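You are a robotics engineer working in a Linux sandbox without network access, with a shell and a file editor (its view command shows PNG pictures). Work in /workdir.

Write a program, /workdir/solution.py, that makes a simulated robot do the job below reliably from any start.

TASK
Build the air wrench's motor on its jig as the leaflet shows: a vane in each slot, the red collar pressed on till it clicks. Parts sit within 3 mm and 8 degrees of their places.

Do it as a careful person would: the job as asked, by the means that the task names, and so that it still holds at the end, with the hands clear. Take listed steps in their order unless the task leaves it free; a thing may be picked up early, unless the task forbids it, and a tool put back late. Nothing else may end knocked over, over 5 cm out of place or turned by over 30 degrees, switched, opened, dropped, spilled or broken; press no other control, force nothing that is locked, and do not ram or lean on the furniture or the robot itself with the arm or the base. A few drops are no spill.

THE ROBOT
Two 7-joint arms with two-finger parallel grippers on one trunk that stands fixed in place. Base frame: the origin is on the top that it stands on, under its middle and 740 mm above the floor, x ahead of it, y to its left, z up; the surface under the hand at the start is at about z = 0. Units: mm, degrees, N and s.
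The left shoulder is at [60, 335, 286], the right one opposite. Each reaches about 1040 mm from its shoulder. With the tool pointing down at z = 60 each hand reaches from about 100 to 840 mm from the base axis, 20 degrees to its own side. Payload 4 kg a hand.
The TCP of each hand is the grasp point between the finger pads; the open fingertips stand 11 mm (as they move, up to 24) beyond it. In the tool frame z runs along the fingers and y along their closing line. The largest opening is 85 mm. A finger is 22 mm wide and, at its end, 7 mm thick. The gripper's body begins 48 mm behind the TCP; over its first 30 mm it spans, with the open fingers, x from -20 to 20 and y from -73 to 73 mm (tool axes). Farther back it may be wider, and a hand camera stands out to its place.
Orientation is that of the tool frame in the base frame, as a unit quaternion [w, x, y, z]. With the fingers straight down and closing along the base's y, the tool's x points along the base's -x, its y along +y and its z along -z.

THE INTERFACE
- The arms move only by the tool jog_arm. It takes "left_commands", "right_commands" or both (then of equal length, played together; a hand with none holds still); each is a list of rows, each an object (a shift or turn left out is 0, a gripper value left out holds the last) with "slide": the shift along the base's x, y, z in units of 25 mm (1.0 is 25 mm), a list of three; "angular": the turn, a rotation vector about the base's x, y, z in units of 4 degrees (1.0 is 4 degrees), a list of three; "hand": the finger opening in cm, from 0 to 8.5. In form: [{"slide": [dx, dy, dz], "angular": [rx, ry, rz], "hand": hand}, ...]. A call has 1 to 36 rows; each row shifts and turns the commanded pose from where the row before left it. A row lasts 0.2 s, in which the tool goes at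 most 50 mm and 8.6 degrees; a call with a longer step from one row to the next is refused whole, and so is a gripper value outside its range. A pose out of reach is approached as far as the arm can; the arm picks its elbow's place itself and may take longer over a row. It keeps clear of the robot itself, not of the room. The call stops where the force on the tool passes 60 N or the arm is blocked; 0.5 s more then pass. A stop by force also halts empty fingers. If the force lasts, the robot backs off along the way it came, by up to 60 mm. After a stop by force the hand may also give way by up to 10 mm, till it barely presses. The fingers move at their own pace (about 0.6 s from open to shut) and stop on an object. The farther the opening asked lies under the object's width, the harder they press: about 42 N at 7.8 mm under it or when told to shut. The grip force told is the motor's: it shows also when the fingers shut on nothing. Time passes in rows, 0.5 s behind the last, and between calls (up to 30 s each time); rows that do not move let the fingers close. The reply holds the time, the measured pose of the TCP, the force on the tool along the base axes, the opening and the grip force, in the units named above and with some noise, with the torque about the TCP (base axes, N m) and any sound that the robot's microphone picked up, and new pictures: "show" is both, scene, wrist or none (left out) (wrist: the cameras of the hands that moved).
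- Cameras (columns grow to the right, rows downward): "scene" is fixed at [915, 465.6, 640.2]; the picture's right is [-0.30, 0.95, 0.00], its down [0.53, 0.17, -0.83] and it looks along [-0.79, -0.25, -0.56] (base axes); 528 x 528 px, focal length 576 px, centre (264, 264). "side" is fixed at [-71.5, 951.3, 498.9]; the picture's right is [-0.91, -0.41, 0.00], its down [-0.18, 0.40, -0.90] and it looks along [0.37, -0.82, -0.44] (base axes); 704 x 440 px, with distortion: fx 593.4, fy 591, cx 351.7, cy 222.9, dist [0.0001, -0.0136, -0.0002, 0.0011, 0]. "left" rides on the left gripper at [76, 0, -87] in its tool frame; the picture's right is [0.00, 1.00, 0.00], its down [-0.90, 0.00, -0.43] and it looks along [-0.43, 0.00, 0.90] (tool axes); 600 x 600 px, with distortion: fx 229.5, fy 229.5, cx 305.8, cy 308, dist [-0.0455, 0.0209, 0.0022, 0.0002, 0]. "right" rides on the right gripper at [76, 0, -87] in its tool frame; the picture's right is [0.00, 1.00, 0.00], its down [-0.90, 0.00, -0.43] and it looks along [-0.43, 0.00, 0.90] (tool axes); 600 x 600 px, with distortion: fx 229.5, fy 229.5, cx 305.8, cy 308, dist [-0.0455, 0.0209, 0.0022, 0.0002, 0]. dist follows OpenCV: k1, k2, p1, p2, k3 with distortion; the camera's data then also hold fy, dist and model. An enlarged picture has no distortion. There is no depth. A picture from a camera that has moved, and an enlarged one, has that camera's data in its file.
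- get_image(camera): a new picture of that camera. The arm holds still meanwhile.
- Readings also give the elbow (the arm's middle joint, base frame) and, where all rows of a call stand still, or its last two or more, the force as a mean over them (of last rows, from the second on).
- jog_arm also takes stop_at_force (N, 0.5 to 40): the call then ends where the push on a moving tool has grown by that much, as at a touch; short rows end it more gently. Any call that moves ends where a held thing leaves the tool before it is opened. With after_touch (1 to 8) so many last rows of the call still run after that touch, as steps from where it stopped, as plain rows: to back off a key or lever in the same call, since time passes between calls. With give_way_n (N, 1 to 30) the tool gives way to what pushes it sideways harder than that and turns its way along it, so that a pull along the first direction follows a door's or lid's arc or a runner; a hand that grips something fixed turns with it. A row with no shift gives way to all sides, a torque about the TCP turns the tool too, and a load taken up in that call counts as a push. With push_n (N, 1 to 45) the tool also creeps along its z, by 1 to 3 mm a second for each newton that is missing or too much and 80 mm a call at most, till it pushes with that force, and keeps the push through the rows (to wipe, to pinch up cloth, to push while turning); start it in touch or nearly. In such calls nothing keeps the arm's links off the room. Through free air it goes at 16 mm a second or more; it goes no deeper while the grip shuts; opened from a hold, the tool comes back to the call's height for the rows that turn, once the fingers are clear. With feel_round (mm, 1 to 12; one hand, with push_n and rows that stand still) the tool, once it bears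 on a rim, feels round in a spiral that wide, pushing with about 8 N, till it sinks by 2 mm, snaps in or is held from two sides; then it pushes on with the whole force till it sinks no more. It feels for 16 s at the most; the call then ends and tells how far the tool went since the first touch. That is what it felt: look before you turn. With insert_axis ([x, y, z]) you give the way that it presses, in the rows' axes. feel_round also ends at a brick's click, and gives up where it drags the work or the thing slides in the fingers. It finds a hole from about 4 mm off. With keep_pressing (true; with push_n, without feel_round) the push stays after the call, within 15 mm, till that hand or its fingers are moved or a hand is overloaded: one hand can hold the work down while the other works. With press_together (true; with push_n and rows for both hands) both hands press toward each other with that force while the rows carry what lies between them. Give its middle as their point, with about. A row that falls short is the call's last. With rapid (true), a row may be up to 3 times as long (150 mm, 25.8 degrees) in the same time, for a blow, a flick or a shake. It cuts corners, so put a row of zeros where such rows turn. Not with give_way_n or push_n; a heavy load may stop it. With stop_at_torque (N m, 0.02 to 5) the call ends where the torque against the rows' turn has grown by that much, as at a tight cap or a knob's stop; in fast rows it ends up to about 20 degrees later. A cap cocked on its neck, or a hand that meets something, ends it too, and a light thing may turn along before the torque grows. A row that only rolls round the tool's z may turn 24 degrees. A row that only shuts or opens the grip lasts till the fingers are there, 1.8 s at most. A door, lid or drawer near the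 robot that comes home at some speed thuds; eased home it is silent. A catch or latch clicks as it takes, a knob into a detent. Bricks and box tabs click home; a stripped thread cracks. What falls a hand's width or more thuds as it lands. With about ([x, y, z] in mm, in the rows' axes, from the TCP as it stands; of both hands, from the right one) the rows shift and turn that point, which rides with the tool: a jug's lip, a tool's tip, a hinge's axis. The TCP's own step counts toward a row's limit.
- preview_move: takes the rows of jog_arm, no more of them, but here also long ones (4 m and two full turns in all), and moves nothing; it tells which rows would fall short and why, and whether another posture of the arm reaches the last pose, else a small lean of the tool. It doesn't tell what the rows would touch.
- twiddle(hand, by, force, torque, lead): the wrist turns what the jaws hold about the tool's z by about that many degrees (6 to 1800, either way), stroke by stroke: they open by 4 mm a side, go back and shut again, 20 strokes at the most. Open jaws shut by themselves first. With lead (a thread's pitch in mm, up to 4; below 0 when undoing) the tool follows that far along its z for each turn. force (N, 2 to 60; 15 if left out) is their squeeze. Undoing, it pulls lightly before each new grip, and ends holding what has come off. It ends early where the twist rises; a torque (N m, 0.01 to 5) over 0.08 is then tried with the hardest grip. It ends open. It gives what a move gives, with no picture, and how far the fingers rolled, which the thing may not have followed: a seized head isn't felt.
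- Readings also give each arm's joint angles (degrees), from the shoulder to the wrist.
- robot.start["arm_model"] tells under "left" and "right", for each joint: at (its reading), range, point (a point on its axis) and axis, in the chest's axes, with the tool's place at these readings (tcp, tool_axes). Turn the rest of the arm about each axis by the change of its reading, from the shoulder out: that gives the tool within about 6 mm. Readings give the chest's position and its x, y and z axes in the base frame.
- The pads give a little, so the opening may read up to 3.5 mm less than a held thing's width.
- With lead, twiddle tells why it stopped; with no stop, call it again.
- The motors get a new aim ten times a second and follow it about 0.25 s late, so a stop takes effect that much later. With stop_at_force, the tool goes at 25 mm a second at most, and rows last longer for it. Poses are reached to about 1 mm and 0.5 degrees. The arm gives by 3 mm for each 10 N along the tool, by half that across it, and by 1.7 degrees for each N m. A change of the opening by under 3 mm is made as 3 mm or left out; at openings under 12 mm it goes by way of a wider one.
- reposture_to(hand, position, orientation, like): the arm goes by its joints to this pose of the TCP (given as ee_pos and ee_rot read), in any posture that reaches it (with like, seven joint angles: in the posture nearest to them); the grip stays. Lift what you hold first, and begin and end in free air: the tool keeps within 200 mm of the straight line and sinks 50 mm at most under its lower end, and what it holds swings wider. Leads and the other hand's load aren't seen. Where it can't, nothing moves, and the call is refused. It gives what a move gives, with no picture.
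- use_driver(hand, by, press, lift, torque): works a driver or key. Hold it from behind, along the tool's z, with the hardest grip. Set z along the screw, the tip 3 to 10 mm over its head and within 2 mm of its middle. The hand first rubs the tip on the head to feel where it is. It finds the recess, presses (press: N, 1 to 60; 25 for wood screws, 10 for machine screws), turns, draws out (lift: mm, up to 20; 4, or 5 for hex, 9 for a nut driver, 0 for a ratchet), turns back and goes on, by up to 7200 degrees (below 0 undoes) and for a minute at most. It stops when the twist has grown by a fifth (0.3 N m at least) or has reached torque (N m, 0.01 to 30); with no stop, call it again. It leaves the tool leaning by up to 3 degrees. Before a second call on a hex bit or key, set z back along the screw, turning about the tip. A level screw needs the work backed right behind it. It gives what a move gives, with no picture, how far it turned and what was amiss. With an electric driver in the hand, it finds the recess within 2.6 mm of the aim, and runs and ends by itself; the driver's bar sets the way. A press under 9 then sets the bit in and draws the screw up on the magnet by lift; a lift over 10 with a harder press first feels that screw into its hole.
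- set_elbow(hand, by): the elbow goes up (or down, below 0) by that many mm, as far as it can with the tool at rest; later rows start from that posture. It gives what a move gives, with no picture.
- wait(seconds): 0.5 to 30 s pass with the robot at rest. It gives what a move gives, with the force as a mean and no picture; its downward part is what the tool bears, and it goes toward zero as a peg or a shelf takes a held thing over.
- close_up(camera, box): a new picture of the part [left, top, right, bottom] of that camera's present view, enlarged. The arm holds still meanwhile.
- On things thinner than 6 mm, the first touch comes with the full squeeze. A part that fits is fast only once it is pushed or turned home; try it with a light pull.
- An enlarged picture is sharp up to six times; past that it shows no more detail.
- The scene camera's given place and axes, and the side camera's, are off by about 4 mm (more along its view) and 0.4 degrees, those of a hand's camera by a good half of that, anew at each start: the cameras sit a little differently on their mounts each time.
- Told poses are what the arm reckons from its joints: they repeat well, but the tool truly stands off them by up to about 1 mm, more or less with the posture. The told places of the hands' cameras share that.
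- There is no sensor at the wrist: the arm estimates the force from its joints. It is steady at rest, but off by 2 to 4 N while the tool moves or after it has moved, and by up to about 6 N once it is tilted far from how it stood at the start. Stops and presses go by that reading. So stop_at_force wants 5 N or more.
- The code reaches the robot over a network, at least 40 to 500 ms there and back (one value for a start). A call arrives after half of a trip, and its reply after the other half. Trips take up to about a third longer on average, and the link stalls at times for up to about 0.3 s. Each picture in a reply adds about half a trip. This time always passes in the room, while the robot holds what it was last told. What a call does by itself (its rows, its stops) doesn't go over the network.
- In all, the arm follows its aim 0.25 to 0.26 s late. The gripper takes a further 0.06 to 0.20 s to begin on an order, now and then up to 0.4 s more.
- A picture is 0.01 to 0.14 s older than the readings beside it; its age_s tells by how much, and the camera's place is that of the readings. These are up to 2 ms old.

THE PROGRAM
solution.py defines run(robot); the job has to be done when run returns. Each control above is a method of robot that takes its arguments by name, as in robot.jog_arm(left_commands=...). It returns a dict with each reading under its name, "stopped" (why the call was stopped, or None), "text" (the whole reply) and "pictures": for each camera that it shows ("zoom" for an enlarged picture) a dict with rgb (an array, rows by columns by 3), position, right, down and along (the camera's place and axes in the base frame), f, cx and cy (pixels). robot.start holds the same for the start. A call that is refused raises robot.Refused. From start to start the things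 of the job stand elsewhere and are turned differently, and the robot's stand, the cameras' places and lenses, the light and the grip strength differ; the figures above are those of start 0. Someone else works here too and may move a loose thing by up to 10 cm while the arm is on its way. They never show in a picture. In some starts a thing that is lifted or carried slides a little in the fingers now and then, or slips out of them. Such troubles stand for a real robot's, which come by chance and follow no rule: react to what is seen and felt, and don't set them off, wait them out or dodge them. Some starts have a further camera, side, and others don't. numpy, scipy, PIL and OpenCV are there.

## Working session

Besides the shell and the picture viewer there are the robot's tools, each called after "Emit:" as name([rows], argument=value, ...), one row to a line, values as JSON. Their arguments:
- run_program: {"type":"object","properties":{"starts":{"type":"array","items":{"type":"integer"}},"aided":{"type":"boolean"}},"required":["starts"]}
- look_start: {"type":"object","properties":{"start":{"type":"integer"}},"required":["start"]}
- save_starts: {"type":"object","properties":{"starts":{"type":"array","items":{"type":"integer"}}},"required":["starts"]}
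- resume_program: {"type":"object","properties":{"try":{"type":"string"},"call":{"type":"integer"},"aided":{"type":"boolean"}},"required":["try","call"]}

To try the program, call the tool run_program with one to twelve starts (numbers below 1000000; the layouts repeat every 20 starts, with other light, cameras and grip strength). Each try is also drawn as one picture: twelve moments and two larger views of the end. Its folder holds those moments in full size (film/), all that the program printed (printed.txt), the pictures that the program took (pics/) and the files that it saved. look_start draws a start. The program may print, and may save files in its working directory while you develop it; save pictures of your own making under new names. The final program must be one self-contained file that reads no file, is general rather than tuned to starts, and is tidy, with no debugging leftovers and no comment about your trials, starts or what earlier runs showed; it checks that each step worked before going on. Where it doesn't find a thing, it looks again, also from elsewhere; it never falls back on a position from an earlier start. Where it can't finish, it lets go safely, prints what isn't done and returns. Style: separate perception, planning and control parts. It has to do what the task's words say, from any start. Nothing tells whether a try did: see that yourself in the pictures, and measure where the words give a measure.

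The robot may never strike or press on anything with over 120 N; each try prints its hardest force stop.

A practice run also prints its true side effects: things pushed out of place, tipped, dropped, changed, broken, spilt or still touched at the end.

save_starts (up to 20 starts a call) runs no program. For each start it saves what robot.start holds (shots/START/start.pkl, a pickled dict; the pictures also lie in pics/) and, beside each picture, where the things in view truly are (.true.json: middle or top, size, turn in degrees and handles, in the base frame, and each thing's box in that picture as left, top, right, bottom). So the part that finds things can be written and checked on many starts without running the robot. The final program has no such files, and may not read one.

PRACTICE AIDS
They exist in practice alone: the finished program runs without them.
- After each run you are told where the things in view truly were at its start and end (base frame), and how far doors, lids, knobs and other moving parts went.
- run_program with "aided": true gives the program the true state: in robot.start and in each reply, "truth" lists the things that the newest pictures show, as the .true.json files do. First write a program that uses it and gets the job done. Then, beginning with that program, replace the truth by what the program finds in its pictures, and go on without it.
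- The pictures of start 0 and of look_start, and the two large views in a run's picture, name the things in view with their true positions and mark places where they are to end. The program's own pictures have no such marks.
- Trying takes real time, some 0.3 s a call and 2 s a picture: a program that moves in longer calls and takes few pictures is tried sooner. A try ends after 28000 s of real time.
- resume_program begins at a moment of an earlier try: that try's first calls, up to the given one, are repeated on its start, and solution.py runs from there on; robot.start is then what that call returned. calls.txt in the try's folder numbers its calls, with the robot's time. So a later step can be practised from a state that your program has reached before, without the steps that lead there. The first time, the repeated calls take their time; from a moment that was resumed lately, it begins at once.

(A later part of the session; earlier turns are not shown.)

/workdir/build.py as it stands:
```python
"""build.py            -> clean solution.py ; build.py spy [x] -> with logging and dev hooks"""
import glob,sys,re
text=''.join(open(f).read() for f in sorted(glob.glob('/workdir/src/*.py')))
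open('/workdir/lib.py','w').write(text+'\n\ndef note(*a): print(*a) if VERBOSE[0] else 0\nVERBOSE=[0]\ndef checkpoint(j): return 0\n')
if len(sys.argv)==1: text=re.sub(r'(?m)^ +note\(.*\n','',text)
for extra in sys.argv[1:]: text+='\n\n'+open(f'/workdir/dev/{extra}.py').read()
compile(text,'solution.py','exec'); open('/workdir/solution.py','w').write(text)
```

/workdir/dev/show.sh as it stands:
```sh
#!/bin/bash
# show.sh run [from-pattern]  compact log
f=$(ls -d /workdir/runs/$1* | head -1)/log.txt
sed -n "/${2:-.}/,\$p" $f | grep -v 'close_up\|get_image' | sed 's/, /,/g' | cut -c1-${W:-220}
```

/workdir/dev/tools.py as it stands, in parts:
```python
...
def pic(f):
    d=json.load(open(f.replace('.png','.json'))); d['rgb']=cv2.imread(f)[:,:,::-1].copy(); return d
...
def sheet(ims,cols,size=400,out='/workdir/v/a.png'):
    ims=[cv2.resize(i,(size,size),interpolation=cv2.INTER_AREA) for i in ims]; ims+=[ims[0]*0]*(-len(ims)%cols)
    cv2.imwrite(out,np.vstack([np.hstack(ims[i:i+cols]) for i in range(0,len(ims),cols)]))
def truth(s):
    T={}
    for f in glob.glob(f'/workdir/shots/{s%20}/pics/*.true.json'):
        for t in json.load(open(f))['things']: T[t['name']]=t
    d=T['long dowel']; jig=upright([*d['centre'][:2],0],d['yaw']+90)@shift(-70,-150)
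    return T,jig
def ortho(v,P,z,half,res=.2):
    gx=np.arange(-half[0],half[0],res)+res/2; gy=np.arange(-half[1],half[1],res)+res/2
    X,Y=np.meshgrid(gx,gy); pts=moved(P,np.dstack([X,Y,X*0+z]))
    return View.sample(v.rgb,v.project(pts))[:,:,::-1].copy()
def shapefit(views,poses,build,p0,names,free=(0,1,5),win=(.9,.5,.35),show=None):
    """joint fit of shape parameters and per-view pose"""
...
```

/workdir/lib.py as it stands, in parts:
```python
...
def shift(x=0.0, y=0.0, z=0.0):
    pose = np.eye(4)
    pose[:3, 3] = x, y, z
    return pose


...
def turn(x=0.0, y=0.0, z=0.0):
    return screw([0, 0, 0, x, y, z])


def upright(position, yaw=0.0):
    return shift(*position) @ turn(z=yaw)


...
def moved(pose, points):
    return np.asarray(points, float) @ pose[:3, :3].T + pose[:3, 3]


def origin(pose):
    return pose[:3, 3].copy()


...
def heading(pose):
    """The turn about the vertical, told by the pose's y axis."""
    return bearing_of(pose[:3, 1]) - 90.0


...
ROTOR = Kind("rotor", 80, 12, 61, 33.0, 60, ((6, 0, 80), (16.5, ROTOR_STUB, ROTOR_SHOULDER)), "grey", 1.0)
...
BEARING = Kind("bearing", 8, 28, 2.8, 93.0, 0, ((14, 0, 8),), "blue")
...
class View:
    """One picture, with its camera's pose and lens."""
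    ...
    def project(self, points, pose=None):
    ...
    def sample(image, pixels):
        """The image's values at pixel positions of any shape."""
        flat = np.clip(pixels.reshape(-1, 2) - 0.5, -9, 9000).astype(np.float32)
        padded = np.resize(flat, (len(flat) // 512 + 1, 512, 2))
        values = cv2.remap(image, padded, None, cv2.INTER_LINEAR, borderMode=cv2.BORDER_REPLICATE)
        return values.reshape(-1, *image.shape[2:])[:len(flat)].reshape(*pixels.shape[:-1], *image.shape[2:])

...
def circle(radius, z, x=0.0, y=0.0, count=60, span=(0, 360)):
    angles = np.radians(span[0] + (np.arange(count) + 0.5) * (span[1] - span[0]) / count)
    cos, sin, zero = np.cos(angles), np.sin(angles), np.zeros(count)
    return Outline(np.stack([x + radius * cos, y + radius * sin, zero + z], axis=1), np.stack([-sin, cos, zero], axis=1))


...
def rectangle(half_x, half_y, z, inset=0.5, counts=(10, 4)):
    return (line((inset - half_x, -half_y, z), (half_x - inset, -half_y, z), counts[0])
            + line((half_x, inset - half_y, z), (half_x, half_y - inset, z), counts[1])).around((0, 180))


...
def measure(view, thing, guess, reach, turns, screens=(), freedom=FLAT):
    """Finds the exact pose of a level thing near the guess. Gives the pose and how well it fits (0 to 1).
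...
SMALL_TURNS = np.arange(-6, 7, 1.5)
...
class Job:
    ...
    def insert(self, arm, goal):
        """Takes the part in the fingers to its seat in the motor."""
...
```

Emit:
resume_program(try="021_start3", call=455, aided=true)

```text
start 3: the program ran to its end; ended at 716 s after 44 calls; force stops 0; side effects: none; picture: runs/022_start3/film.png
truly, at the start (base frame, mm): long dowel middle [315.0, 160.0, 54.0], turned -90.0 degrees; bronze end plate middle [369.0, 336.0, 8.0], turned 65.0 degrees; slotted rotor middle [323.0, -38.0, 40.0], turned 93.0 degrees; motor cylinder middle [216.0, 354.0, 24.0], turned 130.0 degrees; fibre vane middle [200.0, -110.0, 30.0], turned -90.0 degrees; fibre vane middle [200.0, -140.0, 30.0], turned -90.0 degrees; fibre vane middle [200.0, -170.0, 30.0], turned -90.0 degrees; fibre vane middle [200.0, -200.0, 30.0], turned -90.0 degrees; fibre vane middle [200.0, -230.0, 30.0], turned -90.0 degrees; alloy end plate middle [325.0, -339.0, 6.0], turned -102.0 degrees; rotor bearing middle [379.0, 89.0, 4.0], turned -138.0 degrees; snap collar middle [34.0, -212.0, 5.0], turned -56.0 degrees; leaflet middle [533.0, -1.0, 133.0], turned -92.0 degrees; tool oil tin middle [607.0, -550.0, 55.0], turned -76.0 degrees
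truly, at the end (base frame, mm): long dowel middle [268.0, 9.0, 60.0], turned -89.0 degrees; bronze end plate middle [245.0, 10.0, 38.0], turned -90.0 degrees; slotted rotor middle [245.0, 10.0, 73.0], turned 90.0 degrees; motor cylinder middle [245.0, 10.0, 66.0], turned -92.0 degrees; fibre vane middle [234.0, 4.0, 67.0], turned -150.0 degrees; fibre vane middle [230.0, 19.0, 67.0], turned 147.0 degrees; alloy end plate middle [245.0, 10.0, 95.0], turned -92.0 degrees; rotor bearing middle [245.0, 10.0, 97.0], turned -108.0 degrees; snap collar middle [245.0, 10.0, 106.0], turned -101.0 degrees
```

```bash
cd /workdir && W=200 dev/show.sh 022 | head -80
```

```text
== collar 0.0 @455 cpu 1 [('long dow',268.0,9.0,60.0,-89.0,1),('bronze e',245.0,10.0,38.0,-90.0,0),('slotted ',245.0,10.0,73.0,90.0,1),('motor cy',245.0,10.0,66.0,-92.0,0),('fibre va',234.0,4.0,67.0,-
plan right 21.4 lean 30 goal [244.44  10.58 101.  ]
  #457 t656.7 r n20  3.6 [36.8,-207.2,155.0] F [0.4,-0.7,-0.1] w 35.6 q [34,24,-56,134,5,58,-36]  
  #458 t658.0 set_elbow 17.11 [36.7,-207.1,154.9] q [42,20,-44,134,0,58,-28] 
  #459 t659.5 r n4   [36.3,-207.5,47.9] F [2.9,-0.7,-1.7] w 35.6 q [55,40,-31,140,14,33,-38]  
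confirm [  33.93 -211.75    0.  ] 0.0 was [  33.78 -211.93    0.  ] 0.0 fit 0.98 colours 1.0
  #462 t661.3 r n4   [36.2,-207.0,40.9] F [2.1,-1.0,-0.4] w 35.6 q [56,42,-30,140,15,31,-39]  
  #463 t663.1 r n6 {'stop_at_force': 7.0}  [36.5,-206.6,29.9] F [0.3,-0.3,-0.4] w 35.6 q [57,44,-28,141,16,29,-39]  
  #464 t664.4 r n1  0.0 [36.5,-206.6,29.9] F [0.2,-0.2,-0.4] w 22.0 q [57,44,-28,141,16,29,-39]  
  #465 t665.8 r n4   [36.5,-206.4,50.3] F [-1.4,0.9,-1.0] w 22.0 q [55,40,-32,140,13,34,-38]  
  #467 t669.3 r n13   [212.1,1.1,157.7] F [2.4,-2.5,0.3] w 22.0 q [34,38,-26,95,-5,72,-41]  
  #468 t670.1 r n1   [211.7,1.5,151.9] F [-0.7,-0.1,0.7] w 22.0 q [34,38,-26,96,-5,72,-41]  
hold [ 8.48 -0.14 30.1 ] moved [-1.51 -0.14  1.33] [ 0.24 -0.64 -0.  ] fit 0.93 at [204.19  -0.38 121.6 ] 0.74
mark shaft [-1.32 -0.74  0.  ] 0.0 fit 1.0
  #471 t672.4 r n5   [250.2,11.0,151.7] F [0.3,-2.1,0.2] w 22.0 q [34,41,-24,89,-3,75,-40]  
  #472 t673.8 r n4   [250.5,10.9,146.1] F [0.0,-2.9,0.7] w 22.0 q [34,42,-24,90,-3,75,-39]  
  #473 t675.6 r n6 {'stop_at_force': 7.0}  [250.3,11.2,139.7] F [1.5,-0.2,1.2] w 22.0 q [34,42,-24,90,-2,74,-39]  
  #474 t677.4 r n6 {'stop_at_force': 14}  [250.3,11.3,132.8] F [0.9,-1.8,2.8] w 22.0 q [34,43,-24,90,-2,73,-39]  
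lowered [243.24   9.42 102.4 ] [243.67   9.27 101.  ]
  #475 t678.5 r n1  3.1 [250.6,11.4,131.5] F [1.2,-1.0,0.7] w 30.4 q [34,43,-24,90,-2,73,-39]  
  #476 t679.9 r n4   [250.3,11.1,154.5] F [0.3,-2.4,0.6] w 30.8 q [34,41,-24,89,-3,76,-39]  
  #478 t681.4 r n4  1.5 [243.0,9.8,152.4] F [0.7,-2.2,-0.4] w 14.8 q [46,24,-20,110,11,48,-57]  
  #479 t682.3 r n1   [242.7,9.0,145.8] F [0.5,-2.2,-0.8] w 14.8 q [46,24,-20,112,11,46,-58]  
  #480 t683.7 r n4   [243.1,9.0,140.9] F [1.1,0.5,0.1] w 14.8 q [46,24,-20,112,12,45,-58]  
  #481 t685.6 r n8 {'stop_at_force': 7.0}  [243.0,9.0,136.2] F [1.1,-1.8,2.0] w 14.8 q [47,25,-20,112,12,44,-58] stopped in row 7 (right hand): TOUCH 
touch 1.61
  #482 t686.9 r n3   [243.0,9.1,136.1] F [1.6,-0.7,5.3] w 14.8 q [47,25,-20,112,12,44,-58]  
  #483 t688.1 r n3   [243.0,9.2,135.9] F [1.1,-1.8,11.5] w 14.8 q [47,25,-20,112,12,44,-58]  
  #484 t689.3 r n3   [242.9,9.2,135.8] F [1.3,-1.5,15.8] w 14.8 q [47,25,-20,113,12,44,-58]  
  #485 t690.5 r n3   [242.8,9.2,135.7] F [1.6,-1.5,19.7] w 14.8 q [47,25,-20,113,12,44,-58]  
  #486 t691.8 r n3   [242.9,9.1,135.4] F [2.2,-1.7,22.9] w 14.8 q [47,25,-20,113,12,44,-58]  
  #487 t693.0 r n3   [242.5,8.9,134.1] F [-0.8,-2.5,27.3] w 15.2 q [47,25,-20,113,12,43,-58]  ['heard: snap']
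  #488 t694.2 r n3   [242.5,8.8,134.1] F [-0.7,-2.7,31.4] w 15.6 q [47,25,-20,113,12,43,-58]  
  #489 t695.4 r n3   [242.5,8.6,134.0] F [-0.5,-2.7,35.2] w 15.6 q [47,24,-20,114,12,43,-58]  
  #490 t696.6 r n3   [242.4,8.7,134.0] F [-1.2,-4.2,42.0] w 16.0 q [47,24,-20,114,12,43,-58]  
  #491 t699.1 r n3   [242.2,9.1,134.6] F [-2.8,-2.7,47.3] w 10.4 q [47,24,-20,114,12,42,-58]  
  #492 t700.1 r n2   [242.6,9.5,134.3] F [-0.9,-3.4,49.6] w 12.4 q [47,24,-19,114,12,42,-59]  
  #493 t701.1 r n2   [242.6,9.4,134.2] F [-2.0,-2.8,53.8] w 12.4 q [47,24,-19,114,12,42,-59]  
  #494 t704.0 r n12   [243.1,9.2,137.0] F [2.8,-2.2,-1.7] w 15.2 q [47,25,-20,112,12,45,-58] stopped in row 12 (right hand): the held thing left the tool; the commanded pose is now the measured one 
pressed -0.39 False
  #495 t705.4 r n4   [243.2,8.5,152.4] F [0.4,-2.7,0.8] w 15.2 q [46,23,-20,111,11,48,-57]  
seat [-0.33  1.84  0.41] [ 0.59 -0.18  0.  ] fit 0.95
  #498 t713.2 r n29   [88.6,-692.3,219.1] F [2.3,-0.6,0.1] w 15.2 q [-53,15,40,110,-11,59,-33]  
  #499 t716.3 reposture_to  [88.0,-691.9,219.4] q [-81,13,5,109,-1,58,-44] 
```

```bash
cd /workdir; cat > /tmp/h2.py <<'EOF'
import sys,pickle,re; sys.path.insert(0,'/workdir/dev')
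from tools import *
st=pickle.load(open('runs/020_start3/state_0219.pkl','rb'))
def V(run,n,side): 
    d,load,corr,mat=st['arms'][side]; return View(pic(f'runs/{run}_start3/pics/{n}_zoom.png'),corr,mat)
jig=st['fixtures']['jig']
ims=[]
def prof(v,P,z,r0,r1,name):
    a=np.radians(np.arange(0,360,3)); rs=np.arange(r0,r1,.05)
    pts=np.stack([rs[:,None]*np.cos(a),rs[:,None]*np.sin(a),z+0*rs[:,None]*a],-1)
    t=View.sample(v.tones,v.project(moved(P,pts))); g=np.linalg.norm(np.gradient(t,.05,axis=0),axis=-1); g=np.minimum(g,.6).mean(1)
    pk=[(round(rs[i],2),round(float(g[i]),2)) for i in range(1,len(rs)-1) if g[i]>g[i-1] and g[i]>=g[i+1] and g[i]>.06]
    print(name,pk)
v=V('021',435,'right'); P=upright([325.31,-338.58,0],-12.46)
ims+=shapefit([v,V('021',457,'right'),V('021',473,'right')],[P,jig@shift(z=89)@turn(z=-2),jig@shift(z=89)@turn(z=-3)],lambda a,b,c,d:circle(a,12,count=90)+circle(b,12,count=40)+circle(c,12,d,count=24),[28.7,14.8,3.3,23],'out recess hole x')
v=V('021',462,'right'); P=upright([379.1,89.47,0],0); P,_=measure(v,BEARING,P,2,(0,)); prof(v,P,8,5,16,'bearing')
v=V('021',516,'left'); P=upright([34.5,-212.22,0],0); prof(v,P,9,5,13,'collar9'); prof(v,P,8.5,5,13,'collar8.5')
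ims+=shapefit([v],[P],lambda a,b:circle(a,9)+circle(b,9),[10.2,7],'a b',free=(0,1))
v=V('020',257,'right'); P=jig@shift(z=42)@turn(z=-2)
ims+=shapefit([v,V('020',227,'right'),V('020',279,'left')],[P,upright([215.99,354.47,0],-140),P],lambda a,b,c,d,e:circle(a,47,count=90)+circle(b,47,d,count=24)+circle(c,47,e,count=40),[28.8,3,21,23,-3.2],'out hole bore hx bx')
vs=[V('020',269,'left')]+[V('021',n,'left') for n in (383,408)]
Ps=[upright([200,y,8],90) for y in (-260.5,-140.4,-110.9)]
ims+=shapefit(vs,Ps,lambda a,b:rectangle(a,b,43),[5,1.5],'hx hy')
sheet(ims,4,350)
EOF
python3 build.py; python3 /tmp/h2.py
```

```text
{'out': 28.45, 'recess': 14.54, 'hole': 3.31, 'x': 22.88}
   [ 324.98 -338.53    0.  ] -12.4 0.96
   [244.32  10.5   89.  ] -2.9 0.97
   [244.12  10.58  89.  ] -2.9 1.0
bearing [(np.float64(5.35), 0.1), (np.float64(6.0), 0.39), (np.float64(6.7), 0.41), (np.float64(7.75), 0.37), (np.float64(8.3), 0.41), (np.float64(8.85), 0.5), (np.float64(11.0), 0.55), (np.float64(11.45), 0.42), (np.float64(12.35), 0.39), (np.float64(13.4), 0.35), (np.float64(14.05), 0.3), (np.float64(14.65), 0.06), (np.float64(14.95), 0.06), (np.float64(15.2), 0.07), (np.float64(15.5), 0.07), (np.float64(15.8), 0.07)]
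collar9 [(np.float64(5.65), 0.3), (np.float64(6.5), 0.29), (np.float64(6.95), 0.56), (np.float64(10.2), 0.55), (np.float64(10.5), 0.33), (np.float64(11.45), 0.23)]
collar8.5 [(np.float64(5.1), 0.1), (np.float64(6.15), 0.6), (np.float64(7.6), 0.19), (np.float64(9.7), 0.19), (np.float64(11.0), 0.6)]
{'a': 10.25, 'b': 6.91}
   [  34.39 -212.3     0.  ] 0.0 0.97
{'out': 28.62, 'hole': 2.88, 'bore': 20.89, 'hx': 22.74, 'bx': -3.1}
   [243.62  10.97  42.  ] -1.0 0.91
   [216.06 354.45   0.  ] -140.1 0.99
   [244.46  10.29  42.  ] -2.0 0.82
{'hx': 4.39, 'hy': 1.48}
   [ 200.09 -260.15    8.  ] -269.9 1.0
   [ 200.19 -139.82    8.  ] -269.5 1.0
   [ 199.92 -110.26    8.  ] -269.9 1.0
```

View /workdir/v/a.png

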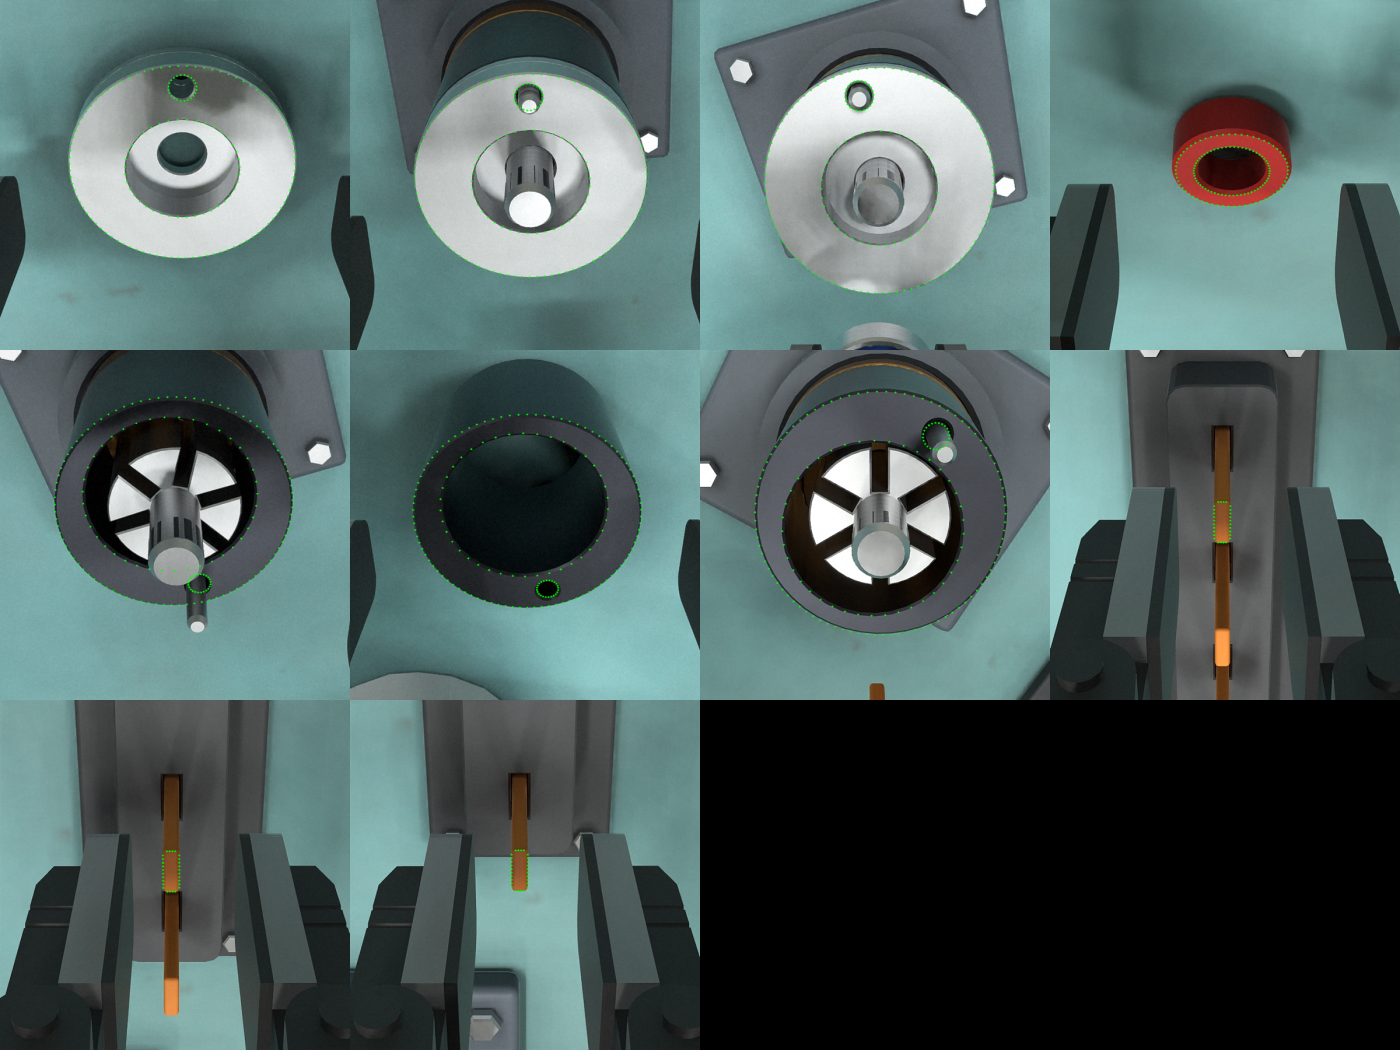

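```bash
cd /workdir; cat > /tmp/h3.py <<'EOF'
import sys,pickle,re; sys.path.insert(0,'/workdir/dev')
from tools import *
T,_=truth(3)
for k,t in T.items(): print(k,{a:b for a,b in t.items() if a in('size','centre','yaw')})
st=pickle.load(open('runs/020_start3/state_0219.pkl','rb'))
def V(run,n,side): 
    d,load,corr,mat=st['arms'][side]; return View(pic(f'runs/{run}_start3/pics/{n}_zoom.png'),corr,mat)
jig=st['fixtures']['jig']
v=V('021',445,'right'); P,f=measure(v,ROTOR,jig@shift(z=33)@turn(z=30),2,SMALL_TURNS); print(origin(P),heading(P),f)
a=ortho(v,P,55.3,(26,26),.075)
v2=V('020',279,'left'); P2,f=measure(v2,ROTOR,jig@shift(z=33)@turn(z=30),2,SMALL_TURNS); b=ortho(v2,P2,55.7,(26,26),.075)
for im in (a,b):
    for r in (6,7,16.5): cv2.circle(im,(347,347),int(r/.075),(0,255,0),1)
sheet([a,b],2,694)
EOF
python3 /tmp/h3.py
```

```text
long dowel {'centre': [315.0, 160.0, 54.0], 'size': [5.0, 5.0, 92.0], 'yaw': -90.0}
bronze end plate {'centre': [369.0, 336.0, 8.0], 'size': [58.0, 58.0, 15.0], 'yaw': 65.0}
slotted rotor {'centre': [323.0, -38.0, 40.0], 'size': [33.0, 33.0, 80.0], 'yaw': 93.0}
motor cylinder {'centre': [216.0, 354.0, 24.0], 'size': [58.0, 58.0, 47.0], 'yaw': 130.0}
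fibre vane {'centre': [200.0, -230.0, 30.0], 'size': [10.0, 3.0, 43.0], 'yaw': -90.0}
alloy end plate {'centre': [325.0, -339.0, 6.0], 'size': [58.0, 58.0, 12.0], 'yaw': -102.0}
rotor bearing {'centre': [379.0, 89.0, 4.0], 'size': [28.0, 28.0, 8.0], 'yaw': -138.0}
snap collar {'centre': [34.0, -212.0, 5.0], 'size': [22.0, 22.0, 9.0], 'yaw': -56.0}
leaflet {'centre': [533.0, -1.0, 133.0], 'size': [420.0, 193.0, 265.0], 'yaw': -92.0}
tool oil tin {'centre': [607.0, -550.0, 55.0], 'size': [66.0, 66.0, 110.0], 'yaw': -76.0}
[243.95  10.88  33.  ] 30.153083445807923 0.9390243887901306
```

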